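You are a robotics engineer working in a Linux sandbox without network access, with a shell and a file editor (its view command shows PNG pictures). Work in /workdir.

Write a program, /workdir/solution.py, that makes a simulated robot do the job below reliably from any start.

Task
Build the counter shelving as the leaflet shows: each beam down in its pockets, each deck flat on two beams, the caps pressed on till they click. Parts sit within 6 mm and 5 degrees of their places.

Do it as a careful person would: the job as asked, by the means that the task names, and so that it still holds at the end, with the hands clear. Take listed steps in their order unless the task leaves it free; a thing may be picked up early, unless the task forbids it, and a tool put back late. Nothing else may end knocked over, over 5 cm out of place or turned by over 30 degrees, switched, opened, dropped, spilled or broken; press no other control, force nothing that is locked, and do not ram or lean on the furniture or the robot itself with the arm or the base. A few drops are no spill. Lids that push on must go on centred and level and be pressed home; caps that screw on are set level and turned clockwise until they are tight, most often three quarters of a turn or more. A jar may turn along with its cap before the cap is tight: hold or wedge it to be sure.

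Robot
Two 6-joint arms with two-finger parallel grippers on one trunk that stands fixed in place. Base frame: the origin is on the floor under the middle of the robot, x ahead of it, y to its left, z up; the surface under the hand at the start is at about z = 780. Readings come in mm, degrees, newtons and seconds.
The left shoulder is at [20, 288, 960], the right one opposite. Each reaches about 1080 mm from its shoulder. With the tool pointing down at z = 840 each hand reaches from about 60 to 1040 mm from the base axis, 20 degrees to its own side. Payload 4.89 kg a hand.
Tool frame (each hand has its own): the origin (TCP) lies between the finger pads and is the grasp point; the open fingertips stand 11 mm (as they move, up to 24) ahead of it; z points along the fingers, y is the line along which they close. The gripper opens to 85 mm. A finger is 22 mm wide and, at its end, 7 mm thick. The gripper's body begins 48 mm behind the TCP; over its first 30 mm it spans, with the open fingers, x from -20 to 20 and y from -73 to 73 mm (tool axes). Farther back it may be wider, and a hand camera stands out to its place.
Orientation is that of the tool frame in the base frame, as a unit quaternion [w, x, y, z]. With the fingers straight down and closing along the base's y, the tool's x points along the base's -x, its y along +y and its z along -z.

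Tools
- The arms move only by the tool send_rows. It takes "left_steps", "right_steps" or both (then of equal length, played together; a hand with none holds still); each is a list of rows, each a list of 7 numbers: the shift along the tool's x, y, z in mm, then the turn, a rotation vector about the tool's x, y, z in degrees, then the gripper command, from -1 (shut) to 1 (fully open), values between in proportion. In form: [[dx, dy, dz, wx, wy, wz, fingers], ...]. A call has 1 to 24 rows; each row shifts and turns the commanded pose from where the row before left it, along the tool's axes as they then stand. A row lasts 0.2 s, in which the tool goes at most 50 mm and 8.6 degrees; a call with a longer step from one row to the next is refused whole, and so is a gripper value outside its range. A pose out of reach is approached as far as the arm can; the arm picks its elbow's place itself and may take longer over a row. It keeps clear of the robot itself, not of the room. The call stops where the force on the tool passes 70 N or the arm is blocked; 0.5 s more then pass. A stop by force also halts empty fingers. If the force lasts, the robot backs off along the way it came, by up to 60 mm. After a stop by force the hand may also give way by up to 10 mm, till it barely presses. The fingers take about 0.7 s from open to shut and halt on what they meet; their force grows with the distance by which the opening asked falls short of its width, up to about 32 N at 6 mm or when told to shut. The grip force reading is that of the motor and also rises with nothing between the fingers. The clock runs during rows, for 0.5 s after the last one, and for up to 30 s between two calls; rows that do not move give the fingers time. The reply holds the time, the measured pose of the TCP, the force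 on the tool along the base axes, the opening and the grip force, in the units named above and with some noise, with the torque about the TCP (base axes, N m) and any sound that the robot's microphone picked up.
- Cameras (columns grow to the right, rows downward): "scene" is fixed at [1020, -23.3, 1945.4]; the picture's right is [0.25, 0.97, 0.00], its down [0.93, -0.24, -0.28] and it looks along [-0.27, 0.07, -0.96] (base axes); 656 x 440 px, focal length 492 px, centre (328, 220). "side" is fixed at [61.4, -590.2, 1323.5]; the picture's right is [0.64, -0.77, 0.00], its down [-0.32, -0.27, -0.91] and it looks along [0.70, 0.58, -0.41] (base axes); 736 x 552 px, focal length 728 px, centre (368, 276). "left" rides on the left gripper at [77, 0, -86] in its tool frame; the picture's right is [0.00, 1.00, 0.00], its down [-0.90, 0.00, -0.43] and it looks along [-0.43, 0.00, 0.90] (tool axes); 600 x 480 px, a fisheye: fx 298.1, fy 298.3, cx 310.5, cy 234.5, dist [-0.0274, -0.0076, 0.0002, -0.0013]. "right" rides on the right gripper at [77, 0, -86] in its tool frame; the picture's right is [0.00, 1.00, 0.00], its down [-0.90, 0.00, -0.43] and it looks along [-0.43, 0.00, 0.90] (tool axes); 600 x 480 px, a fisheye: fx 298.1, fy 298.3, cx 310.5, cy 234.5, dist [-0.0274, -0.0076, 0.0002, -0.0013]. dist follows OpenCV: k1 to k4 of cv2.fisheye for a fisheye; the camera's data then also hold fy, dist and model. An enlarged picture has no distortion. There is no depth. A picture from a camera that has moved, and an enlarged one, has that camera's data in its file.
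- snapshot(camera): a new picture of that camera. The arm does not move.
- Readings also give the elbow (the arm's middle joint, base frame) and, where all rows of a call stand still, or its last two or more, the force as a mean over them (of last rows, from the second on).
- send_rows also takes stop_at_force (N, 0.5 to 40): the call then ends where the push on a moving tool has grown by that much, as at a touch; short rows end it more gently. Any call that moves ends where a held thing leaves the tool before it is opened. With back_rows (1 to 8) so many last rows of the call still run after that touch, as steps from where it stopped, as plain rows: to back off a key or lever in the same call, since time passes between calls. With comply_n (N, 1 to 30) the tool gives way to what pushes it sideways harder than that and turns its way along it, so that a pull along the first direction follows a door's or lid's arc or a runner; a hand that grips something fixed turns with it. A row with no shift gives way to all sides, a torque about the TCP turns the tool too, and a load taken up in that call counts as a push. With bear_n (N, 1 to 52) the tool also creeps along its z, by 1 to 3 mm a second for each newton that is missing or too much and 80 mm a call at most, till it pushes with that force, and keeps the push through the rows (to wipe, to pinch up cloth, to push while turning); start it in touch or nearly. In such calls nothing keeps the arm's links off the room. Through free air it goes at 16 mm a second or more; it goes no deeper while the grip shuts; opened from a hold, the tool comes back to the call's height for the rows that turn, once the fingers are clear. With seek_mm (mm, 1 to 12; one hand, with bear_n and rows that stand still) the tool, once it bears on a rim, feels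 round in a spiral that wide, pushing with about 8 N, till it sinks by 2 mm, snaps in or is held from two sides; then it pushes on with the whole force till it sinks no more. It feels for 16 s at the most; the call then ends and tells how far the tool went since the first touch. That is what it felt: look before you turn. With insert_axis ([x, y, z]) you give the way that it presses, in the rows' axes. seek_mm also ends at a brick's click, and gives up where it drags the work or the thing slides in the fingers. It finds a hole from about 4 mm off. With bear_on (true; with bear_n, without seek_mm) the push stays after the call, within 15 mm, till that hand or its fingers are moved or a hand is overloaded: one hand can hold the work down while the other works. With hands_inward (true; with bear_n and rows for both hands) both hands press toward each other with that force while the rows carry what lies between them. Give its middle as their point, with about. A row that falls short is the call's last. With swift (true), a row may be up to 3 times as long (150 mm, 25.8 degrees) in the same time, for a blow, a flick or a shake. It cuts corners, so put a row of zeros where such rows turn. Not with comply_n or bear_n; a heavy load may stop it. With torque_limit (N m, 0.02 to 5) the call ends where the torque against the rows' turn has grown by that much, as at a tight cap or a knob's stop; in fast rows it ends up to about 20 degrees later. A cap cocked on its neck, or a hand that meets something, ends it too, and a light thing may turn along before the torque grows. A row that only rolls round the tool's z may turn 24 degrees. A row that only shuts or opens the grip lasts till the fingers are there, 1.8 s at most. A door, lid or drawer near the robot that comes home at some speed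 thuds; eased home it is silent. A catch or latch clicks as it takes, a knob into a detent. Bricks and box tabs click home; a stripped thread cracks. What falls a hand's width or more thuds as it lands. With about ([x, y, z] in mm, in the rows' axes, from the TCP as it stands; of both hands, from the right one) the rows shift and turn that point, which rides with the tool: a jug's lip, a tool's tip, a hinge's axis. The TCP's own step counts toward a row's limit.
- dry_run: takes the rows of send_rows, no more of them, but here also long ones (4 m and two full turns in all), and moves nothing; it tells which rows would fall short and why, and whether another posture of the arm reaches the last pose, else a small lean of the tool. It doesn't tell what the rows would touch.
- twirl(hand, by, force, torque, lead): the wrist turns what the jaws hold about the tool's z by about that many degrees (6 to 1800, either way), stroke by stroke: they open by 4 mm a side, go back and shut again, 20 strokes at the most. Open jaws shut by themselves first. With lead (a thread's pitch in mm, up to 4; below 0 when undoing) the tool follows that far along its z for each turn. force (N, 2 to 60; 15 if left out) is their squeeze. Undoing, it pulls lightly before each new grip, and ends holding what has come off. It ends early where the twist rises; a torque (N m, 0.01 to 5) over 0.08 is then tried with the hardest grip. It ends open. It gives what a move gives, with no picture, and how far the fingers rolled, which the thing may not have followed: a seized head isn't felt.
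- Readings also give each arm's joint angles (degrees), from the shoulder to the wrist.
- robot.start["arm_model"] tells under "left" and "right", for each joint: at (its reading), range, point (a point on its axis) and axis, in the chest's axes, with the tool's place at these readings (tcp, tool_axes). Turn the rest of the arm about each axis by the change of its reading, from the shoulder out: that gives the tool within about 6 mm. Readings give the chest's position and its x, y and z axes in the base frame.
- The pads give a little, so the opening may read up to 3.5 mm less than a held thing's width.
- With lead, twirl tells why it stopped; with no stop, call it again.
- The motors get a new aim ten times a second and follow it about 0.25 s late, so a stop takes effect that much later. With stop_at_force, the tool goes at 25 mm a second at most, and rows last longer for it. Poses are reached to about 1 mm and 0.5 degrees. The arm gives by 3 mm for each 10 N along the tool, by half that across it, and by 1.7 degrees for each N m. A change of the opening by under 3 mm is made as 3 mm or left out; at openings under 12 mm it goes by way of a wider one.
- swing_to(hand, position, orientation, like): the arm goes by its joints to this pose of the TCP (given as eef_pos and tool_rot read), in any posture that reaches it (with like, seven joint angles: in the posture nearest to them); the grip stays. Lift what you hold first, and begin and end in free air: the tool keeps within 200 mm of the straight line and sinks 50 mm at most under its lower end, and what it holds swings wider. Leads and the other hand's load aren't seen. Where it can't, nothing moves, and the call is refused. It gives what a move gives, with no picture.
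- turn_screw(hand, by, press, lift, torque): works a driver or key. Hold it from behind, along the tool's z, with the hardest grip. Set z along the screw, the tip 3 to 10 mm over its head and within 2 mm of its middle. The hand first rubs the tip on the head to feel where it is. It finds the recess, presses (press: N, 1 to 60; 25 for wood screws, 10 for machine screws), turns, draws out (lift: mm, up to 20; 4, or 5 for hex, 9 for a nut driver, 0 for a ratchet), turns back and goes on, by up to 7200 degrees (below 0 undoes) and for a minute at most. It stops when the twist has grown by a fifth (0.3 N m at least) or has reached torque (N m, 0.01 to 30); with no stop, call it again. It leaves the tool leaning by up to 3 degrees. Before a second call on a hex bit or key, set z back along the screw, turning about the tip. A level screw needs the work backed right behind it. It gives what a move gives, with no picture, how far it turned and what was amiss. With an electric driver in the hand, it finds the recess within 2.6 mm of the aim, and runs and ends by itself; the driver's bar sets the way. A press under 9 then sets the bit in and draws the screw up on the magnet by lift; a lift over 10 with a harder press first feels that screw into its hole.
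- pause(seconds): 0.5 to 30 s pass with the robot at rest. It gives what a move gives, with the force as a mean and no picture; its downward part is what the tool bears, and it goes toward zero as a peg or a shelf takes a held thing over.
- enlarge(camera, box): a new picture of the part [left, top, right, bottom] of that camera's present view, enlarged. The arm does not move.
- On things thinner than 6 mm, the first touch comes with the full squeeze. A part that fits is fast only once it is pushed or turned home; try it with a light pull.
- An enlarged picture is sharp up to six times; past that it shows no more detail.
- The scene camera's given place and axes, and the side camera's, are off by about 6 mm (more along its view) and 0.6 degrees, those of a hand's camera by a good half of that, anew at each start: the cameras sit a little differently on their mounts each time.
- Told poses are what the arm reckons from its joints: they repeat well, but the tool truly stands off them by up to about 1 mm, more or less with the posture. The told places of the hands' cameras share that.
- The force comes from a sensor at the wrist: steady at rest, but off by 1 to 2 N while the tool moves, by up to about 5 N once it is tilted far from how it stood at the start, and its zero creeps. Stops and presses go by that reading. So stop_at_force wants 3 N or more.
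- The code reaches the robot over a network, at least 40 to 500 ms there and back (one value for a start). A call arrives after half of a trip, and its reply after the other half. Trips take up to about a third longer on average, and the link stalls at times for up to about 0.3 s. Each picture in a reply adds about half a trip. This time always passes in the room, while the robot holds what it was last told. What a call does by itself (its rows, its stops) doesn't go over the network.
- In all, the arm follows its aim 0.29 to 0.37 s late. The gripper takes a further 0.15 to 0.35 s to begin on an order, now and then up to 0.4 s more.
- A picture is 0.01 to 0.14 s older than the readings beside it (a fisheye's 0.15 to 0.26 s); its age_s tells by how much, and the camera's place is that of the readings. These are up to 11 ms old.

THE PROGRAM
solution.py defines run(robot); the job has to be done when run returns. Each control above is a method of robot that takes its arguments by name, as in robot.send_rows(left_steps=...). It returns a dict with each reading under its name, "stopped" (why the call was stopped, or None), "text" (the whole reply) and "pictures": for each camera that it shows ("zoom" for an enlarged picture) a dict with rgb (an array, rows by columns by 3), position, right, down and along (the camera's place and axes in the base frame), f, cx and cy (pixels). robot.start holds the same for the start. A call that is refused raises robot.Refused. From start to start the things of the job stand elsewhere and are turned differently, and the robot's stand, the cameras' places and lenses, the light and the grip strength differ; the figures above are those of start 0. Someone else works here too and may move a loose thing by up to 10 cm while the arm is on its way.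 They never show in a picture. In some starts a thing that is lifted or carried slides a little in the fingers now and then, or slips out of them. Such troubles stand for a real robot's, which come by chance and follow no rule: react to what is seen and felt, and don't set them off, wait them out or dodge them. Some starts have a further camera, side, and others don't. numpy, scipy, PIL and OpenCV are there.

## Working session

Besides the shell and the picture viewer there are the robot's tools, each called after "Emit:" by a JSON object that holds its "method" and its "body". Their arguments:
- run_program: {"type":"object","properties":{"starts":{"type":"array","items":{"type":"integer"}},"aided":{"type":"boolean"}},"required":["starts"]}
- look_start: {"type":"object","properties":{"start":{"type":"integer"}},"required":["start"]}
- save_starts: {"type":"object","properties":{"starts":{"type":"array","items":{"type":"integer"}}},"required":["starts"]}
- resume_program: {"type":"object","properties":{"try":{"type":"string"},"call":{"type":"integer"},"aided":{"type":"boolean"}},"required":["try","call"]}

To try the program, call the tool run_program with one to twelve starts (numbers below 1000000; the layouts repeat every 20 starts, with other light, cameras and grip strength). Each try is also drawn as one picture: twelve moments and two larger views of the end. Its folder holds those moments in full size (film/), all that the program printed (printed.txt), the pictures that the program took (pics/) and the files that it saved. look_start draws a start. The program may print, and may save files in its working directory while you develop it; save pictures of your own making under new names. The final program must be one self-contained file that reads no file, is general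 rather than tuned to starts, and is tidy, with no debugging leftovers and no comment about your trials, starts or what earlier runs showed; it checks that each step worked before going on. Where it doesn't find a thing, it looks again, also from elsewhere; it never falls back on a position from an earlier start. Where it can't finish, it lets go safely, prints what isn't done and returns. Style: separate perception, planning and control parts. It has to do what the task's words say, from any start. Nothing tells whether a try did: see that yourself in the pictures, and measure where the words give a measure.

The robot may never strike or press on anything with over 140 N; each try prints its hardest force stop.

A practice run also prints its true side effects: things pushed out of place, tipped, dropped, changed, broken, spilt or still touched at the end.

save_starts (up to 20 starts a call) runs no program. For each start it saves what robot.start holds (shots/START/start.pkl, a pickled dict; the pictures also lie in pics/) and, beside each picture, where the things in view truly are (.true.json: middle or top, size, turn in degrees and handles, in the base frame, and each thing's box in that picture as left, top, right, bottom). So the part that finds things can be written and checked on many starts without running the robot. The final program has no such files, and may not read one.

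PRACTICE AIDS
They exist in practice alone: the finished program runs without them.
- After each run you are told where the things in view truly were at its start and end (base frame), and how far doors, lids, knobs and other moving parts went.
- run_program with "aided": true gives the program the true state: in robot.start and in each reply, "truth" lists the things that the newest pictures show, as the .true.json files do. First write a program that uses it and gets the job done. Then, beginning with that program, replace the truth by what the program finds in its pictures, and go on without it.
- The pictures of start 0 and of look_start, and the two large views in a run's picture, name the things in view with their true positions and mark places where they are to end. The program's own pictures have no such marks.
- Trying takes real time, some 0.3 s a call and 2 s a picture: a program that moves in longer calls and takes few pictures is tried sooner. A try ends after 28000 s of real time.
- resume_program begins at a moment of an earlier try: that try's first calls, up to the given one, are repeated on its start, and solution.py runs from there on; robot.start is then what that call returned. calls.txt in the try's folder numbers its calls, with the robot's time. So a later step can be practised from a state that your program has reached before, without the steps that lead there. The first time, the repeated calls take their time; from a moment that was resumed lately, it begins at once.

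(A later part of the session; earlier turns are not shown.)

```bash
cd /workdir; ls -la . src tmp; wc -l src/*.py
```

```text
.:
total 76
drwxr-xr-x  9 agent agent  4096 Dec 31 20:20 .
drwxr-xr-x 22 root  root   4096 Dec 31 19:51 ..
drwxr-xr-x  2 agent agent  4096 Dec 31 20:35 __pycache__
drwxr-xr-x  2 agent agent  4096 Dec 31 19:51 pics
drwxr-xr-x 30 agent agent  4096 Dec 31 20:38 runs
drwxr-xr-x 28 agent agent  4096 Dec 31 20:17 shots
-rw-r--r--  1 agent agent 34781 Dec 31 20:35 solution.py
drwxr-xr-x  2 agent agent  4096 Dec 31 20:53 src
drwxr-xr-x  3 agent agent  4096 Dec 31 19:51 start0
drwxr-xr-x  3 agent agent  4096 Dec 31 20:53 tmp

src:
total 80
drwxr-xr-x 2 agent agent  4096 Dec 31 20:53 .
drwxr-xr-x 9 agent agent  4096 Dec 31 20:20 ..
-rw-r--r-- 1 agent agent  1737 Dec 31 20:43 a_geometry.py
-rw-r--r-- 1 agent agent  3347 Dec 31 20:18 b_kinematics.py
-rw-r--r-- 1 agent agent 14553 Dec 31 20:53 c_shapes.py
-rw-r--r-- 1 agent agent  5115 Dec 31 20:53 d_camera.py
-rw-r--r-- 1 agent agent  9139 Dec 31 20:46 e_fit.py
-rw-r--r-- 1 agent agent 11633 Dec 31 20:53 f_find.py
-rw-r--r-- 1 agent agent  6464 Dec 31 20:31 g_paths.py
-rw-r--r-- 1 agent agent  4697 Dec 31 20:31 k_arm.py

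tmp:
total 17672
drwxr-xr-x 3 agent agent    4096 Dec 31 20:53 .
drwxr-xr-x 9 agent agent    4096 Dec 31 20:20 ..
-rw-r--r-- 1 agent agent    1716 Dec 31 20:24 ba0.py
-rw-r--r-- 1 agent agent    3154 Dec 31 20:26 ba1.py
-rwxr-xr-x 1 agent agent     170 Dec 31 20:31 build.sh
drwxr-xr-x 2 agent agent    4096 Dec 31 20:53 cal
-rw-r--r-- 1 agent agent     702 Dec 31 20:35 chk.py
-rw-r--r-- 1 agent agent    4968 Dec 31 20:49 data.py
-rw-r--r-- 1 agent agent    1401 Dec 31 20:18 e1.py
-rw-r--r-- 1 agent agent    1037 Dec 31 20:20 e2.py
-rw-r--r-- 1 agent agent     809 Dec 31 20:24 e3.py
-rw-r--r-- 1 agent agent    1719 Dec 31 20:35 e4.py
-rw-r--r-- 1 agent agent    2554 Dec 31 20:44 epi.pkl
-rw-r--r-- 1 agent agent    2059 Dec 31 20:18 exp_base.py
-rw-r--r-- 1 agent agent    1243 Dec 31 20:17 kin0.py
-rw-r--r-- 1 agent agent   56685 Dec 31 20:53 lib.py
-rwxr-xr-x 1 agent agent     132 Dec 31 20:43 lib.sh
-rw-r--r-- 1 agent agent 3375923 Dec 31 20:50 m1.png
-rw-r--r-- 1 agent agent 4062466 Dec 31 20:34 m2.png
-rw-r--r-- 1 agent agent 4574570 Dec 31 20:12 m3.png
-rw-r--r-- 1 agent agent 2863533 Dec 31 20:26 m_007_start0.png
-rw-r--r-- 1 agent agent 3008709 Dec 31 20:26 m_007_start19.png
-rw-r--r-- 1 agent agent     916 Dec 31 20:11 mont.py
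-rw-r--r-- 1 agent agent     599 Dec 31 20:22 t1.py
-rw-r--r-- 1 agent agent    1775 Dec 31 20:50 t10.py
-rw-r--r-- 1 agent agent    2064 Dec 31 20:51 t11.py
-rw-r--r-- 1 agent agent    1199 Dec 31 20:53 t12.py
-rw-r--r-- 1 agent agent     396 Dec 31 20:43 t2.py
-rw-r--r-- 1 agent agent     803 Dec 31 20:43 t3.py
-rw-r--r-- 1 agent agent     462 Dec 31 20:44 t4.py
-rw-r--r-- 1 agent agent    2694 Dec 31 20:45 t5.py
-rw-r--r-- 1 agent agent     946 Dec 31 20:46 t6.py
-rw-r--r-- 1 agent agent     716 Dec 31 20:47 t7.py
-rw-r--r-- 1 agent agent     636 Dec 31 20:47 t8.py
-rw-r--r-- 1 agent agent    2436 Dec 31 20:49 t9.py
-rw-r--r-- 1 agent agent    1351 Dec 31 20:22 v1.py
-rw-r--r-- 1 agent agent     895 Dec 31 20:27 v2.py
-rw-r--r-- 1 agent agent     996 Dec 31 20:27 v3.py
-rw-r--r-- 1 agent agent    1661 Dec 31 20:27 v4.py
-rwxr-xr-x 1 agent agent     135 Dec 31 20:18 x.sh
   75 src/a_geometry.py
   66 src/b_kinematics.py
  309 src/c_shapes.py
  114 src/d_camera.py
  164 src/e_fit.py
  218 src/f_find.py
  140 src/g_paths.py
  111 src/k_arm.py
 1197 total
```

```bash
cd /workdir; cat src/a_geometry.py src/b_kinematics.py src/c_shapes.py
```

```text
import copy
import functools
import itertools
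import math

import cv2
import numpy as np
from scipy import ndimage, optimize, sparse, spatial
from scipy.spatial.transform import Rotation

X, Y, Z = np.eye(3)


def unit(v):
    v = np.asarray(v, float)
    return v / max(np.linalg.norm(v), 1e-12)


def rot(axis, degrees):
    return rot_vec(unit(axis) * degrees)


def rot_vec(degrees):
    return cv2.Rodrigues(np.radians(np.asarray(degrees, float)))[0]


def turn_of(matrix):
    """Rotation vector of a matrix, in degrees."""
    return np.degrees(Rotation.from_matrix(matrix).as_rotvec())


def angle_between(a, b):
    return math.degrees(math.acos(np.clip(np.dot(unit(a), unit(b)), -1, 1)))


def pose(position=(0, 0, 0), rotation=None):
    T = np.eye(4)
    T[:3, 3] = position
    if rotation is not None:
        T[:3, :3] = rotation
    return T


def inv(T):
    return pose(-T[:3, :3].T @ T[:3, 3], T[:3, :3].T)


def apply(T, points):
    return np.asarray(points, float) @ T[:3, :3].T + T[:3, 3]


def shifted(T, shift):
    return pose(T[:3, 3] + shift, T[:3, :3])


def axes_zy(z, y):
    """Rotation whose z is given and whose y lies nearest to the given one."""
    z = unit(z)
    x = unit(np.cross(y, z))
    return np.column_stack([x, np.cross(z, x), z])


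def blend(A, B, t):
    turn = turn_of(A[:3, :3].T @ B[:3, :3])
    return pose(A[:3, 3] + t * (B[:3, 3] - A[:3, 3]), A[:3, :3] @ rot_vec(t * turn))


def gap(A, B):
    """Distance in mm and angle in degrees between two poses."""
    cosine = (np.trace(A[:3, :3].T @ B[:3, :3]) - 1) / 2
    return float(np.linalg.norm(A[:3, 3] - B[:3, 3])), math.degrees(math.acos(np.clip(cosine, -1, 1)))


def wrap(degrees):
    return (degrees + 180.0) % 360.0 - 180.0


# ---------------------------------------------------------------- arm kinematics

class Kinematics:
    """Closed-form model of one arm. The left arm is the right one's mirror image."""

    UPPER, FORE, OFFSET, WRIST, HAND = 425.0, 392.0, 134.0, 100.0, 242.0
    LOW = np.array([-168.0, -93.0, 6.0, -63.0, -167.0, -172.0])
    HIGH = np.array([168.0, 110.0, 161.0, 270.0, 167.0, 172.0])

    def __init__(self, side, start):
        self.flip = np.array([1.0, 1.0 if side == "right" else -1.0, 1.0])
        self.base = (np.array(start["arm_model"][side]["point"][0]) + start["chest position"]) * self.flip

    def chain(self, q):
        """Tool pose, and the joint points with the directions n (pitch axes) and k (wrist link)."""
        a, b, c, d, e, f = np.radians(q)
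        u, n = np.array([math.cos(a), math.sin(a), 0.0]), np.array([-math.sin(a), math.cos(a), 0.0])
        t = b + c - d + math.pi / 2
        elbow = self.base + self.UPPER * (math.sin(b) * u + math.cos(b) * Z)
        wrist = elbow + self.FORE * (math.sin(b + c) * u + math.cos(b + c) * Z)
        k = math.sin(t) * u + math.cos(t) * Z
        across = math.cos(t) * u - math.sin(t) * Z
        flange = wrist + self.OFFSET * n + self.WRIST * k
        z = math.cos(e) * n + math.sin(e) * across
        side = math.cos(e) * across - math.sin(e) * n
        x, y = -math.cos(f) * k - math.sin(f) * side, math.sin(f) * k - math.cos(f) * side
        m = self.flip
        T = pose((flange + self.HAND * z) * m, np.column_stack([x * m, y * m * m[1], z * m]))
        return T, [v * m for v in (self.base, elbow, wrist, flange, n, k)]

    def forward(self, q):
        return self.chain(q)[0]

    def inverse(self, T):
        """The joint angles (up to two wrist postures) that reach a tool pose."""
        m = self.flip
        p, x, z = T[:3, 3] * m, T[:3, 0] * m, T[:3, 2] * m
        dx, dy, dz = p - self.HAND * z - self.base
        if dx * dx + dy * dy < (self.OFFSET + 20) ** 2:
            return []
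        r = math.sqrt(dx * dx + dy * dy - self.OFFSET ** 2)
        a = math.atan2(dy, dx) - math.atan2(self.OFFSET, r)
        u, n = np.array([math.cos(a), math.sin(a), 0.0]), np.array([-math.sin(a), math.cos(a), 0.0])
        found = []
        for sign in (1.0, -1.0):
            e = sign * math.acos(np.clip(z @ n, -1, 1))
            t = math.atan2(-z[2] * sign, (z @ u) * sign)
            ru, rz = r - self.WRIST * math.sin(t), dz - self.WRIST * math.cos(t)
            cosine = (ru * ru + rz * rz - self.UPPER ** 2 - self.FORE ** 2) / (2 * self.UPPER * self.FORE)
            if abs(cosine) > 1:
                continue
            c = math.acos(cosine)
            b = math.atan2(ru, rz) - math.atan2(self.FORE * math.sin(c), self.UPPER + self.FORE * cosine)
            k = math.sin(t) * u + math.cos(t) * Z
            side = math.cos(e) * (math.cos(t) * u - math.sin(t) * Z) - math.sin(e) * n
            q = np.degrees([a, b, c, b + c + math.pi / 2 - t, e, math.atan2(-x @ side, -x @ k)])
            q[3] = (q[3] + 76.5) % 360 - 76.5
            if np.all(q >= self.LOW) and np.all(q <= self.HIGH):
                found.append(q)
        return found

    def nearest(self, T, q):
        """The solution that the arm slides into from the posture q, or None."""
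        return next((s for s in self.inverse(T) if s[4] * q[4] > 0), None)


# ---------------------------------------------------------------- shapes (mm)

CORNER_SIGNS = np.array(list(itertools.product((-1, 1), repeat=3)), float)
FACE_CORNERS = [(0, 1, 3, 2), (4, 6, 7, 5), (0, 4, 5, 1), (2, 3, 7, 6), (0, 2, 6, 4), (1, 5, 7, 3)]

# What sets a surface off from its surroundings, as weights on log red, green and blue.
ANY = np.zeros(3)
LIGHT = np.ones(3) / 3
DARK = -LIGHT
TEAL = np.array([-1.0, 0.5, 0.5])
ORANGE = np.array([1.0, -0.5, -0.5]) * 0.6


def block(x, y, z):
    return np.array(list(itertools.product(sorted(x), sorted(y), sorted(z))), float)


def box(half_x, half_y, z):
    return block((-half_x, half_x), (-half_y, half_y), z)


def tapered(half_low, half_high, z):
    corners = box(1, 1, z)
    corners[0::2, :2] *= half_low
    corners[1::2, :2] *= half_high
    return corners


def planes_of(corners):
    """Outward planes (normal, offset) of a six-sided piece."""
    faces = corners[FACE_CORNERS]
    normals = np.cross(faces[:, 2] - faces[:, 0], faces[:, 3] - faces[:, 1])
    normals /= np.linalg.norm(normals, axis=1, keepdims=True)
    middles = faces.mean(1)
    normals *= np.sign(((middles - corners.mean(0)) * normals).sum(1))[:, None]
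    return np.column_stack([normals, (normals * middles).sum(1)])


def fill(corners, radius):
    """Spheres (x, y, z, r) that stand in for a box."""
    low, high = corners.min(0), corners.max(0)
    radius = min(radius, (high - low).min() / 2)
    rows = [np.linspace(a + radius, b - radius, 1 + math.ceil((b - a - 2 * radius) / max(1.2 * radius, 4.5) - 0.01))
            for a, b in zip(low, high)]
    return np.array([[*p, radius] for p in itertools.product(*rows)])


class Shape:
    """A rigid thing: solid pieces, and points on the edges that show in pictures.

    An edge point has a place, a tangent, the normals of its two faces, the way out of the
    surface and the surface's contrast. Outline points show only where one face is turned away."""

    def __init__(self, kind, solids, spacing=6.0, symmetries=None):
        self.kind, self.solids, self.spacing = kind, np.array(solids), spacing
        self.planes = np.array([planes_of(c) for c in solids])
        self.symmetries = [pose(rotation=R) for R in symmetries or (np.eye(3), rot(Z, 180))]
        self.edges = np.zeros((0, 20))
        self.spheres = np.zeros((0, 4))

    def line(self, a, b, face, other, out, contrast, outline, detail=0.0):
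        a, b = np.asarray(a, float), np.asarray(b, float)
        count = max(1, round(np.linalg.norm(b - a) / self.spacing))
        rows = [[*(a + (b - a) * (i + 0.5) / count), *unit(b - a), *face, *other, *unit(out), *contrast, outline, detail]
                for i in range(count)]
        self.edges = np.vstack([self.edges, rows])

    def outline(self, corners, contrast, shortest=3.5, without=()):
        normals = planes_of(corners)[:, :3]
        for i, j in itertools.combinations(range(6), 2):
            ends = corners[sorted(set(FACE_CORNERS[i]) & set(FACE_CORNERS[j]))]
            if len(ends) == 2 and np.linalg.norm(ends[1] - ends[0]) >= shortest and not {i, j} & set(without):
                self.line(*ends, normals[i], normals[j], normals[i] + normals[j], contrast, True)

    def patch(self, points, normal, contrast, detail=0.0, closed=True, hole=False):
        """The border of a flat patch; detail is its least size, for views too coarse to show it."""
        points = np.asarray(points, float)
        for a, b in list(zip(points, np.roll(points, -1, 0)))[:None if closed else -1]:
            out = np.cross(b - a, normal)
            out *= np.sign(out @ (a - points.mean(0))) * (-1 if hole else 1)
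            self.line(a, b, normal, normal, out, contrast, False, detail)


POST_LENGTH, POCKET_FLOOR, POCKET_HEIGHT, LEVEL_PITCH = 250.0, 62.0, 18.0, 75.0
SOCKET_X, SOCKET_Y, SOCKET_DEPTH, PLATE_THICKNESS, MAT_THICKNESS = 40.0, 110.0, 34.0, 8.0, 8.0
BEAM_HEIGHT, DECK_CLEAT, CAP_HEIGHT = 22.0, 7.0, 18.0


def post_shape():
    """Origin in the middle, z toward the top end, x toward the pockets."""
    pockets = [block((10 * s, 22 * s), (-6, 6), (-67 + LEVEL_PITCH * k, -45 + LEVEL_PITCH * k))
               for k in range(3) for s in (-1, 1)]
    shape = Shape("post", [box(10, 7, (-125, 125))] + pockets, 7.0)
    shape.outline(box(10, 7, (-122.5, 122.5)), DARK, without=(4, 5))
    shape.outline(tapered((9, 6), (10, 7), (-125, -122.5)), DARK)
    shape.outline(tapered((10, 7), (9, 6), (122.5, 125)), DARK)
    for pocket in pockets:
        shape.outline(pocket, ANY)
    for side, k in itertools.product((-1, 1), range(10)):
        z, y = -73.0 + 19 * k, 7.0 * side
        head = [(3.5 * math.sin(a), y, z - 3.5 * math.cos(a)) for a in np.radians([45, 135, 225, 315])]
        shape.patch(np.array(head) * [1.29, 1, 1.29] - [0, 0, 0.29 * z], side * Y, LIGHT, 5.0, closed=False)
        shape.line((-1.5, y, z - 7.6), (1.5, y, z - 7.6), side * Y, side * Y, -Z, LIGHT, False, 3.0)
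    shape.spheres = np.vstack([fill(shape.solids[0], 7)] + [fill(p, 6) for p in pockets])
    return shape


def beam_shape():
    """Origin in the middle, x along the beam, z up. The end tabs are flush with the underside."""
    tabs = [block((85.5 * s, 98.5 * s), (-1.5, 1.5), (-11, 8)) for s in (-1, 1)]
    shape = Shape("beam", [box(85.5, 4, (-11, 11))] + tabs, 5.0)
    shape.outline(box(85.4, 3.85, (-10.85, 10.85)), TEAL, without=(0, 1))
    for s, tab in zip((-1, 1), tabs):
        shape.outline(block((86 * s, 98.4 * s), (-1.4, 1.4), (-10.5, 8)), TEAL, 2.0, without=((1 - s) // 2,))
    shape.spheres = np.vstack([fill(shape.solids[0], 4)] + [fill(t, 1.5) for t in tabs])
    return shape


def deck_shape():
    """Origin in the middle of the plate's underside, x along the deck, z up."""
    plate, handle, cleats = box(84, 44, (0, 4)), box(2.5, 38, (4, 30)), box(70, 35, (-DECK_CLEAT, 0))
    shape = Shape("deck", [plate, handle, cleats], 7.0)
    shape.patch(plate[[1, 3, 7, 5]], Z, ANY)
    for s in (-1, 1):
        shape.line((2.4 * s, -32, 30), (2.4 * s, 32, 30), Z, Z, s * X, LIGHT, False)
        shape.line((2.5 * s, -38, 4), (2.5 * s, 38, 4), s * X, s * X, -Z, ANY, False)
    shape.spheres = np.vstack([fill(box(84, 44, (-2, 6)), 4), fill(handle, 2.5)])
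    return shape


def cap_shape():
    """Origin in the middle, x along the long side, z toward the closed top."""
    shape = Shape("cap", [box(13, 10, (-9, 9))], 3.5)
    shape.outline(box(12.9, 9.9, (-9, 8.8)), ORANGE)
    shape.spheres = fill(shape.solids[0], 5)
    return shape


def base_shape():
    """Origin in the middle of the plate's top, y along the shelving."""
    plate = box(67.3, 139.2, (-PLATE_THICKNESS, 0))
    sockets = [box(10.9, 13.9, (0, SOCKET_DEPTH)) + (SOCKET_X * i, SOCKET_Y * j, 0) for i in (-1, 1) for j in (-1, 1)]
    shape = Shape("base", [plate] + sockets, 5.0)
    for socket in sockets:
        middle = socket[1::2].mean(0)
        shape.patch(socket[[1, 3, 7, 5]], Z, LIGHT)
        shape.patch(box(9.3, 12.3, (0, 0))[[1, 3, 7, 5]] + middle, Z, LIGHT, 2.0, hole=True)
        shape.outline(socket, DARK, without=(5,))
    shape.spacing = 15.0
    shape.patch(plate[[1, 3, 7, 5]], Z, ANY)
    return shape


def tray_shape():
    """The U-shaped mat with its beam rails and post holders. Origin on its top, under the base."""
    front, bay, back, inner, outer = -62.0, 85.0, 278.0, 217.7, 440.0
    mats = [block((front, back), (s * inner, s * outer), (-MAT_THICKNESS, 0)) for s in (-1, 1)]
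    mats.append(block((front, bay), (-inner, inner), (-MAT_THICKNESS, 0)))
    rails = [box(2, 60, (0, 8)) + (-42.5 + 33.06 * k + s * 7.3, -329.5, 0) for k in range(6) for s in (-1, 1)]
    holders = [box(13.5, 16.3, (0, 30)) + (x, y, 0) for x in (175, 242.5) for y in (-274.3, -374.2)]
    shape = Shape("tray", mats + rails + holders, 23.0, [np.eye(3)])
    rim = [(front, -outer), (back, -outer), (back, -inner), (bay, -inner), (bay, inner), (back, inner), (back, outer), (front, outer)]
    for a, b in zip(rim, rim[1:] + rim[:1]):
        out = unit(np.cross((*np.subtract(b, a), 0), Z))
        for z, face in ((0, Z), (-MAT_THICKNESS, -Z)):
            shape.line((*a, z), (*b, z), face, out, out, 0.8 * TEAL + 0.3 * DARK, True)
    shape.spacing = 7.0
    for holder in holders:
        shape.outline(holder, ORANGE)
    return shape


STAND_HALF_WIDTH, STAND_PANEL, STAND_FOLD = 210.0, 299.0, rot(Y, -60.4)


def stand_shape():
    """The leaflet's stand. Origin in the middle of its fold, x along its foot plate."""
    panel = block((0, STAND_PANEL), (-STAND_HALF_WIDTH, STAND_HALF_WIDTH), (-3, 0)) @ STAND_FOLD.T + 2.5 * Z
    plate = block((0, 192), (-STAND_HALF_WIDTH, STAND_HALF_WIDTH), (-1, 3))
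    gusset = np.array([(x, y, z) for pair in (((0, 0), (120, 208)), ((180, 0), (123, 208))) for y in (-1.5, 1.5) for x, z in pair])
    shape = Shape("stand", [panel, plate, gusset + 126 * Y, gusset - 126 * Y], 14.0, [np.eye(3)])
    shape.outline(panel, LIGHT)
    shape.outline(plate, LIGHT)
    return shape


POST, BEAM, DECK, CAP = post_shape(), beam_shape(), deck_shape(), cap_shape()
BASE, TRAY, STAND = base_shape(), tray_shape(), stand_shape()

MAX_OPENING = 85.0
CAMERA_MOUNT = pose((77, 0, -86), np.column_stack([Y, (-0.9027, 0, -0.4303), (-0.4303, 0, 0.9027)]))


def fingertip(opening):
    """How far the fingertips stand ahead of the TCP."""
    return 24.5 - 57.0 + math.sqrt(57.0 ** 2 - (opening / 2 - 5.2) ** 2) + 0.5 * opening / MAX_OPENING


def hand_blocks(opening):
    """The gripper's pieces, each with the radius of the spheres that fill it."""
    half, tip = opening / 2, fingertip(opening)
    elbow, elbow_z = 61 + 12 * math.sin(opening / MAX_OPENING * math.pi / 2), -61 - 0.3 * opening
    pieces = [(box(20, 42, (-100, -47)), 14), (block((-55, -30), (-17, 17), (-119, -81)), 12),
              (block((64, 97), (-15, 15), (-115, -82)), 14), (block((37, 68), (-6, 6), (-124, -102)), 6)]
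    for s in (-1, 1):
        middle = (half + 29 + elbow) / 2
        pieces += [(block((-11, 11), (s * half, s * (half + 6.6)), (tip - 37.5, tip)), 3.3),
                   (block((-7.5, 7.5), (s * (half + 5), s * (half + 12.5)), (tip - 40, tip - 6)), 3.8),
                   (block((-19, 19), (s * (half + 1), s * (half + 30)), (tip - 54, tip - 38)), 8),
                   (block((-15, 15), (s * (middle - 18), s * (middle + 4)), (elbow_z + 6, tip - 50)), 9),
                   (block((-15, 15), (s * 40, s * elbow), (elbow_z - 12, elbow_z + 12)), 10)]
    return pieces


@functools.lru_cache(None)
def hand_spheres(opening):
    body = [[0, 0, z, 39.0] for z in np.linspace(-125, -262, 8)] + [[0, 0, -108, 30.0]]
    return np.vstack([fill(c, r) for c, r in hand_blocks(opening)] + [body])


@functools.lru_cache(None)
def hand_shape(opening):
    """The gripper as something that hides things in pictures."""
    links = [block((-20, 20), (s * 6, s * (opening / 2 + 10)), (-50, fingertip(opening) - 38)) for s in (-1, 1)]
    return Shape("hand", [c for c, _ in hand_blocks(opening)] + links + [box(39, 39, (-300, -100))])


def finger_shape():
    """The edges of the wide open pads that the hand's own camera sees."""
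    shape = Shape("fingers", [box(1, 1, (-60, -58))], 1.5)
    half, tip, back = 42.6, 11.1, -26.35
    for s in (-1, 1):
        rubber, inner, outer = s * half, s * (half + 1.31), s * (half + 6.43)
        for a, b, face, out, contrast in (
                ((11, inner, back + 2), (11, inner, back + 29), X, -s * Y, LIGHT),
                ((11, outer, back + 2), (11, outer, back + 20), X, s * Y, LIGHT),
                ((7, inner + 0.5 * s, back), (7, inner + 3.5 * s, back), -Z, -X, LIGHT),
                ((7.5, inner, back), (10.7, inner, back), -Z, -s * Y, LIGHT),
                ((-11.1, rubber, back + 3), (-11.1, rubber, back + 28), -s * Y, -X, DARK),
                ((-6, rubber, tip), (6, rubber, tip), -s * Y, Z, DARK)):
            shape.line(a, b, face, face, out, contrast, False)
    return shape


class Thing:
    """A shape at a pose in the base frame."""

    def __init__(self, shape, T, score=1.0, support=0.0):
        self.shape, self.T, self.score, self.support = shape, T, score, support

    @property
    def at(self):
        return self.T[:3, 3]

    def planes(self):
        normals = self.shape.planes[..., :3] @ self.T[:3, :3].T
        return np.concatenate([normals, self.shape.planes[..., 3:] + (normals @ self.at)[..., None]], -1)

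    def corners(self):
        return apply(self.T, self.shape.solids.reshape(-1, 3))

    def spheres(self):
        return moved(self.T, self.shape.spheres)


def moved(T, spheres):
    return np.column_stack([apply(T, spheres[:, :3]), spheres[:, 3]])


class Solids:
    """Things merged for distance and line-of-sight questions."""

    def __init__(self, things):
        self.planes = np.concatenate([t.planes() for t in things]) if things else np.zeros((0, 6, 4))

    @staticmethod
    def distances(planes, points):
        d = (points @ planes[..., :3].reshape(-1, 3).T - planes[..., 3].ravel()).reshape(len(points), -1, 6)
        outside = np.maximum(d, 0)
        return np.sqrt(np.einsum("ijk,ijk->ij", outside, outside)) + np.minimum(d.max(2), 0)

    def near(self, points, reach):
        middle = (points.min(0) + points.max(0)) / 2
        reach += np.linalg.norm(points - middle, axis=1).max()
        return self.planes[self.distances(self.planes, middle[None])[0] < reach] if len(self.planes) else self.planes

    def clearance(self, spheres, enough=30.0):
        """Least distance between the spheres and the solids, counted up to enough."""
        planes = self.near(spheres[:, :3], spheres[:, 3].max() + enough)
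        if not len(planes):
            return enough
        return min(enough, float((self.distances(planes, spheres[:, :3]).min(1) - spheres[:, 3]).min()))

    def entry(self, eye, rays, skin=0.0):
        """At what multiple of each ray it first enters a solid that is shrunk by skin; infinite if never."""
        if not len(self.planes) or not len(rays):
            return np.full(len(rays), np.inf)
        normals = self.planes[..., :3].reshape(-1, 3)
        rate = rays @ normals.T
        rate[np.abs(rate) < 1e-9] = 1e-9
        t = (self.planes[..., 3].ravel() - skin - normals @ eye) / rate
        enter = np.where(rate < 0, t, 0).reshape(len(rays), -1, 6).max(2)
        leave = np.where(rate > 0, t, np.inf).reshape(len(rays), -1, 6).min(2)
        return np.where((enter > 0) & (enter < leave), enter, np.inf).min(1)

    def hide(self, eye, points):
        return self.entry(eye, points - eye, 0.4) < 1
```

```bash
cd /workdir; cat src/d_camera.py src/e_fit.py
```

```text
# ---------------------------------------------------------------- perception: pictures

class Camera:
    """A camera's lens, and the correction to its told place."""

    def __init__(self, picture):
        self.f = np.array([picture["f"], picture.get("fy", picture["f"])])
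        self.centre = np.array([picture["cx"], picture["cy"]])
        self.dist = picture["dist"] if picture.get("model") == "fisheye" else None
        self.size = np.array(picture["rgb"].shape[1::-1])
        self.correction = np.eye(4)
        self.table_tone = None

    def pixels(self, points):
        """Where points in the camera's frame fall in its plain picture."""
        if self.dist is None:
            return self.centre + self.f * points[:, :2] / np.maximum(points[:, 2:], 1e-3)
        off = np.maximum(np.linalg.norm(points[:, :2], axis=1), 1e-9)
        angle = np.minimum(np.arctan2(off, points[:, 2]), 1.2)
        bent = angle * (1 + sum(k * angle ** (2 * i + 2) for i, k in enumerate(self.dist)))
        return self.centre + self.f * points[:, :2] * (bent / off)[:, None]

    def crop(self, points, least=100):
        """The box to enlarge so as to show these points."""
        uv = self.pixels(points)
        low, high = np.clip(uv.min(0) - 6, 0, self.size), np.clip(uv.max(0) + 6, 0, self.size)
        half = np.maximum(high - low, least) / 2
        middle = np.clip((low + high) / 2, half, self.size - half)
        return [int(v) for v in (*(middle - half), *(middle + half))]


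def camera_pose(picture):
    axes = np.column_stack([picture["right"], picture["down"], picture["along"]])
    return pose(picture["position"], Rotation.from_matrix(axes).as_matrix())


class View:
    """An enlarged (pinhole) picture, with the parts of the robot that stood in its way."""

    def __init__(self, picture, camera, blockers=(), opening=None):
        self.rgb, self.camera, self.blockers, self.opening = picture["rgb"], camera, list(blockers), opening
        self.f, self.centre = picture["f"], np.array([picture["cx"], picture["cy"]]) - 0.5
        self.told = camera_pose(picture)
        self.size = np.array(self.rgb.shape[1::-1])
        self.layers = {}

    @property
    def T(self):
        return self.told @ self.camera.correction

    @property
    def eye(self):
        return self.T[:3, 3]

    @property
    def tool(self):
        return self.told @ inv(CAMERA_MOUNT)

    def blurred(self, blur):
        if blur not in self.layers:
            self.layers[blur] = cv2.GaussianBlur(self.rgb.astype(np.float32), (0, 0), blur) + 10
        return self.layers[blur]

    def project(self, points):
        """Pixels and depths of points in the base frame."""
        local = apply(inv(self.T), points)
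        depth = np.maximum(local[..., 2], 1e-3)
        return self.centre + self.f * local[..., :2] / depth[..., None], depth

    def contains(self, uv, border=3):
        return np.all((uv >= border) & (uv < self.size - border), axis=-1)

    def local_rays(self, uv):
        rays = np.column_stack([(np.asarray(uv) - self.centre) / self.f, np.ones(len(uv))])
        return rays / np.linalg.norm(rays, axis=1, keepdims=True)

    def rays(self, uv):
        return self.local_rays(uv) @ self.T[:3, :3].T

    def on_level(self, uv, z):
        rays = self.rays(uv)
        return self.eye + rays * ((z - self.eye[2]) / np.minimum(rays[:, 2:], -1e-3))

    def depths(self, things, coarse=4):
        """Depth at which each pixel meets one of the things."""
        grid = np.stack(np.meshgrid(*(np.arange(coarse / 2, n, coarse) for n in self.size)), -1)
        rays = np.dstack([(grid - self.centre) / self.f, np.ones(grid.shape[:2])]) @ self.T[:3, :3].T
        depths = np.minimum(Solids(things).entry(self.eye, rays.reshape(-1, 3)), 1e5).astype(np.float32)
        depths = cv2.erode(depths.reshape(grid.shape[:2]), np.ones((2, 2), np.uint8))
        return cv2.resize(depths, tuple(self.size), interpolation=cv2.INTER_NEAREST)

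    def covered(self, things):
        """Mask of the pixels that show these things."""
        mask = np.zeros(self.rgb.shape[:2], np.uint8)
        for thing in things:
            for solid in thing.shape.solids:
                corners = apply(thing.T, solid)
                corners = (corners[:, None] + np.linspace(0, 0.5, 4)[:, None, None, None]
                           * (corners[None] - corners[:, None])).reshape(-1, 3)
                uv, depth = self.project(corners)
                if (depth > 12).sum() > 3:
                    hull = cv2.convexHull(np.clip(uv[depth > 12], -5000, 5000).round().astype(np.int32))
                    cv2.fillConvexPoly(mask, hull, 1)
        return mask


def sample(image, uv):
    """Image values at sub-pixel places, in an array of any shape."""
    flat = np.asarray(uv, np.float32).reshape(-1, 2)
    padded = np.vstack([flat, np.zeros((-len(flat) % 512, 2), np.float32)]).reshape(-1, 512, 2)
    values = cv2.remap(image, padded, None, cv2.INTER_LINEAR, borderMode=cv2.BORDER_REPLICATE)
    return values.reshape(-1, *image.shape[2:])[:len(flat)].reshape(*uv.shape[:-1], *image.shape[2:])


# ---------------------------------------------------------------- perception: fitting shapes to edges

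class Sighting:
    """The edge points of a thing that one view should show, matched to the edges in its picture."""

    def __init__(self, view, thing, hiders):
        self.view = view
        edges, R = thing.shape.edges, thing.T[:3, :3]
        points = apply(thing.T, edges[:, :3])
        uv, depth = view.project(points)
        sight = (view.eye - points) @ R
        sight /= np.linalg.norm(sight, axis=1, keepdims=True)
        one, two = (sight * edges[:, 6:9]).sum(1), (sight * edges[:, 9:12]).sum(1)
        shown = np.where(edges[:, 18] > 0, one * two < 0, one > 0.25) & view.contains(uv, 4) & (depth > 25)
        shown &= (edges[:, 19] == 0) | (edges[:, 19] * one * view.f / depth > 3)
        shown &= np.abs((sight * edges[:, 3:6]).sum(1)) < 0.96
        shown[shown] = ~hiders.hide(view.eye, points[shown])
        self.edges = edges[shown]

    def match(self, T, reach):
        """Looks up to reach (mm) across each edge. Sets the offsets (mm), their weights and their gradients."""
        view, edges, R = self.view, self.edges, T[:3, :3]
        self.points = apply(T, edges[:, :3])
        uv, depth = view.project(self.points)
        along = view.project(self.points + edges[:, 3:6] @ R.T)[0] - uv
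        outward = view.project(self.points + edges[:, 12:15] @ R.T)[0] - uv
        along /= np.maximum(np.linalg.norm(along, axis=1, keepdims=True), 1e-9)
        normal = along[:, ::-1] * (1, -1)
        normal *= np.where((normal * outward).sum(1) < 0, -1, 1)[:, None]
        self.pixel = float(np.median(depth)) / view.f
        span = max(reach / self.pixel, 2.0)
        step = max(span / 10, 0.7)
        offsets = np.arange(-math.ceil(span / step) - 2, math.ceil(span / step) + 3) * step
        places = uv[:, None] + offsets[:, None] * normal[:, None]
        image = view.blurred(0.7 if step < 1.2 else 1.5)
        sideways = along[:, None] * min(1.2 / self.pixel, 4.0)
        profile = sum(sample(image, places + k * sideways) for k in (-1, 0, 1))
        profile = np.log(profile) if span > 5 else profile / profile.mean(1, keepdims=True)
        change = profile[:, :-2] - profile[:, 2:]
        contrast = edges[:, None, 15:18]
        response = np.where(contrast.any(2), (change * contrast).sum(2), np.abs(change).mean(2))
        peak = (response[:, 1:-1] >= response[:, :-2]) & (response[:, 1:-1] > response[:, 2:])
        strength = np.maximum(response[:, 1:-1], 0) * peak
        strength = strength ** 2 / (strength ** 2 + 0.06 ** 2) * strength ** 0.3
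        best = np.argmax(strength * (1 - 0.5 * (offsets[2:-2] / offsets[-1]) ** 2), axis=1)
        rows = np.arange(len(best))
        before, top, after = (response[rows, best + k] for k in range(3))
        fraction = np.clip(0.5 * (before - after) / np.minimum(before - 2 * top + after, -1e-9), -0.5, 0.5)
        self.weight = peak[rows, best] * np.maximum(top, 0) ** 2 / (top ** 2 + 0.06 ** 2)
        self.offset = (offsets[best + 2] + fraction * step) * depth / view.f
        slope = -((uv - view.centre) * normal).sum(1, keepdims=True) / view.f
        self.gradient = np.hstack([normal, slope]) @ view.T[:3, :3].T

    def jacobian(self, centre):
        """Change of the offsets with a shift (mm) of the thing and a turn (degrees) about the centre."""
        return np.hstack([self.gradient, np.cross(self.points - centre, self.gradient) * (math.pi / 180)])


def sightings_of(thing, views, others):
    points = apply(thing.T, thing.shape.edges[::3, :3])
    found = [Sighting(view, thing, Solids([thing, *others, *view.blockers])) for view in views
             if view.contains(view.project(points)[0]).any()]
    return [s for s in found if len(s.edges) >= 4]


FREE = np.array([30.0, 30.0, 30.0, 20.0, 20.0, 20.0])


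def fit(thing, views, others=(), reaches=(6, 3, 1.5, 1), slack=FREE):
    """Moves a thing till its edges lie on those in the views.

    slack tells how far it may shift (mm) along and turn (degrees) about its own axes. The result's
    score is the share of its visible edge points that were found; its support is their number."""
    T, sightings = thing.T, []
    for stage, reach in enumerate(reaches):
        if stage % 2 == 0:
            sightings = sightings_of(Thing(thing.shape, T), views, others)
        if not sightings:
            return Thing(thing.shape, thing.T, 0.0)
        for s in sightings:
            s.match(T, reach)
        J = np.vstack([s.jacobian(T[:3, 3]) for s in sightings])
        J = np.hstack([J[:, :3] @ T[:3, :3], J[:, 3:] @ T[:3, :3]])
        offset, weight = (np.concatenate([getattr(s, name) for s in sightings]) for name in ("offset", "weight"))
        noise = np.concatenate([np.full(len(s.offset), math.hypot(0.25, 0.6 * s.pixel)) for s in sightings])
        back = inv(T) @ thing.T
        pull, step = np.r_[back[:3, 3], turn_of(back[:3, :3])] / slack ** 2, np.zeros(6)
        for scale in np.geomspace(max(reach, 1.0), max(reach / 4, 0.4), 5):
            w = weight / (1 + ((offset - J @ step) / np.maximum(scale, noise)) ** 2) ** 2 / (3 * noise) ** 2
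            step = np.linalg.solve((J.T * w) @ J + np.diag(slack ** -2.0), (J.T * w) @ offset + pull)
        T = T @ pose(step[:3], rot_vec(step[3:]))
    found = weight * np.exp(-0.5 * ((offset - J @ step) / (1.8 * noise)) ** 2)
    return Thing(thing.shape, T, float(found.sum() / (len(found) + 3)), float(found.sum()))


def best_fit(guesses, views, others=(), reaches=(6, 3, 1.5, 1), slack=FREE):
    return max((fit(guess, views, others, reaches, slack) for guess in guesses), key=lambda thing: thing.score)


# ---------------------------------------------------------------- perception: camera calibration

def ray_gaps(eye_a, rays_a, eye_b, rays_b):
    """How far two rays pass each other, and their lengths to that place."""
    across, base = np.cross(rays_a, rays_b), eye_b - eye_a
    square = np.maximum((across ** 2).sum(1), 1e-9)
    lengths = [(np.cross(base, rays) * across).sum(1) / square for rays in (rays_b, rays_a)]
    return (base * across).sum(1) / np.sqrt(square), *lengths


def feature_pairs(views):
    """Pixels that show the same spot in two views."""
    sift, matcher, features, pairs = cv2.SIFT_create(1200, contrastThreshold=0.015), cv2.BFMatcher(), [], []
    for view in views:
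        clear = 1 - cv2.dilate(view.covered(view.blockers), np.ones((15, 15), np.uint8))
        points, marks = sift.detectAndCompute(cv2.cvtColor(view.rgb, cv2.COLOR_RGB2GRAY), clear)
        features.append((np.array([p.pt for p in points]) - 0.25, marks))
    for (a, (uv_a, marks_a)), (b, (uv_b, marks_b)) in itertools.combinations(zip(views, features), 2):
        if min(len(uv_a), len(uv_b)) < 10 or np.linalg.norm(a.eye - b.eye) < 60:
            continue
        good = [(m.queryIdx, m.trainIdx) for m, n in matcher.knnMatch(marks_a, marks_b, k=2) if m.distance < 0.75 * n.distance]
        if len(good) >= 8:
            at_a, at_b = uv_a[[i for i, _ in good]], uv_b[[j for _, j in good]]
            miss, *lengths = ray_gaps(a.eye, a.rays(at_a), b.eye, b.rays(at_b))
            keep = np.flatnonzero((np.abs(miss) < 20) & (np.min(lengths, 0) > 120) & (np.max(lengths, 0) < 800))
            keep = keep[::1 + len(keep) // 60]
            if len(keep) >= 6:
                pairs.append((a, at_a[keep], b, at_b[keep]))
    return pairs


def finger_offset(views):
    """Where the TCP lies in the frame of the camera that took these views, all with the hand wide open."""
    steady = copy.copy(views[0])
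    steady.rgb, steady.told = np.mean([view.rgb for view in views], 0), CAMERA_MOUNT
    steady.layers, steady.blockers = {}, []
    shape = finger_shape()
    guesses = [Thing(shape, pose(shift)) for shift in itertools.product((-5, 0, 5), (-4, 0, 4), (-6, 0, 6))]
    fingers = best_fit(guesses, [steady], reaches=(4, 3, 2, 1, 0.6), slack=np.array([8, 8, 8, 0.02, 0.02, 0.02]))
    if fingers.score < 0.5:
        raise Trouble("a hand's camera doesn't show its fingers")
    return apply(inv(steady.T), fingers.at - 7 * Z)


def calibrate(views):
    """Corrects the cameras' told places, so that the views agree with each other and with the fingers."""
    cameras = list(dict.fromkeys(view.camera for view in views))
    seen = [finger_offset([view for view in views if view.camera is camera]) for camera in cameras]
    told, pairs = apply(inv(CAMERA_MOUNT), -7 * Z), feature_pairs(views)

    def misses(turns):
        for camera, turn, offset in zip(cameras, turns.reshape(-1, 3), seen):
            camera.correction = pose(told - rot_vec(turn) @ offset, rot_vec(turn))
        terms = [turns * 1.5]
        for a, at_a, b, at_b in pairs:
            miss, length_a, length_b = ray_gaps(a.eye, a.rays(at_a), b.eye, b.rays(at_b))
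            terms.append(miss * 900 / np.clip(length_a + length_b, 500, 2000))
        return np.concatenate(terms)

    turns = np.full(3 * len(cameras), 1e-3)
    for scale in (3.0, 1.0, 0.6):
        turns = optimize.least_squares(misses, turns, loss="cauchy", f_scale=scale, max_nfev=20).x
    misses(turns)
```

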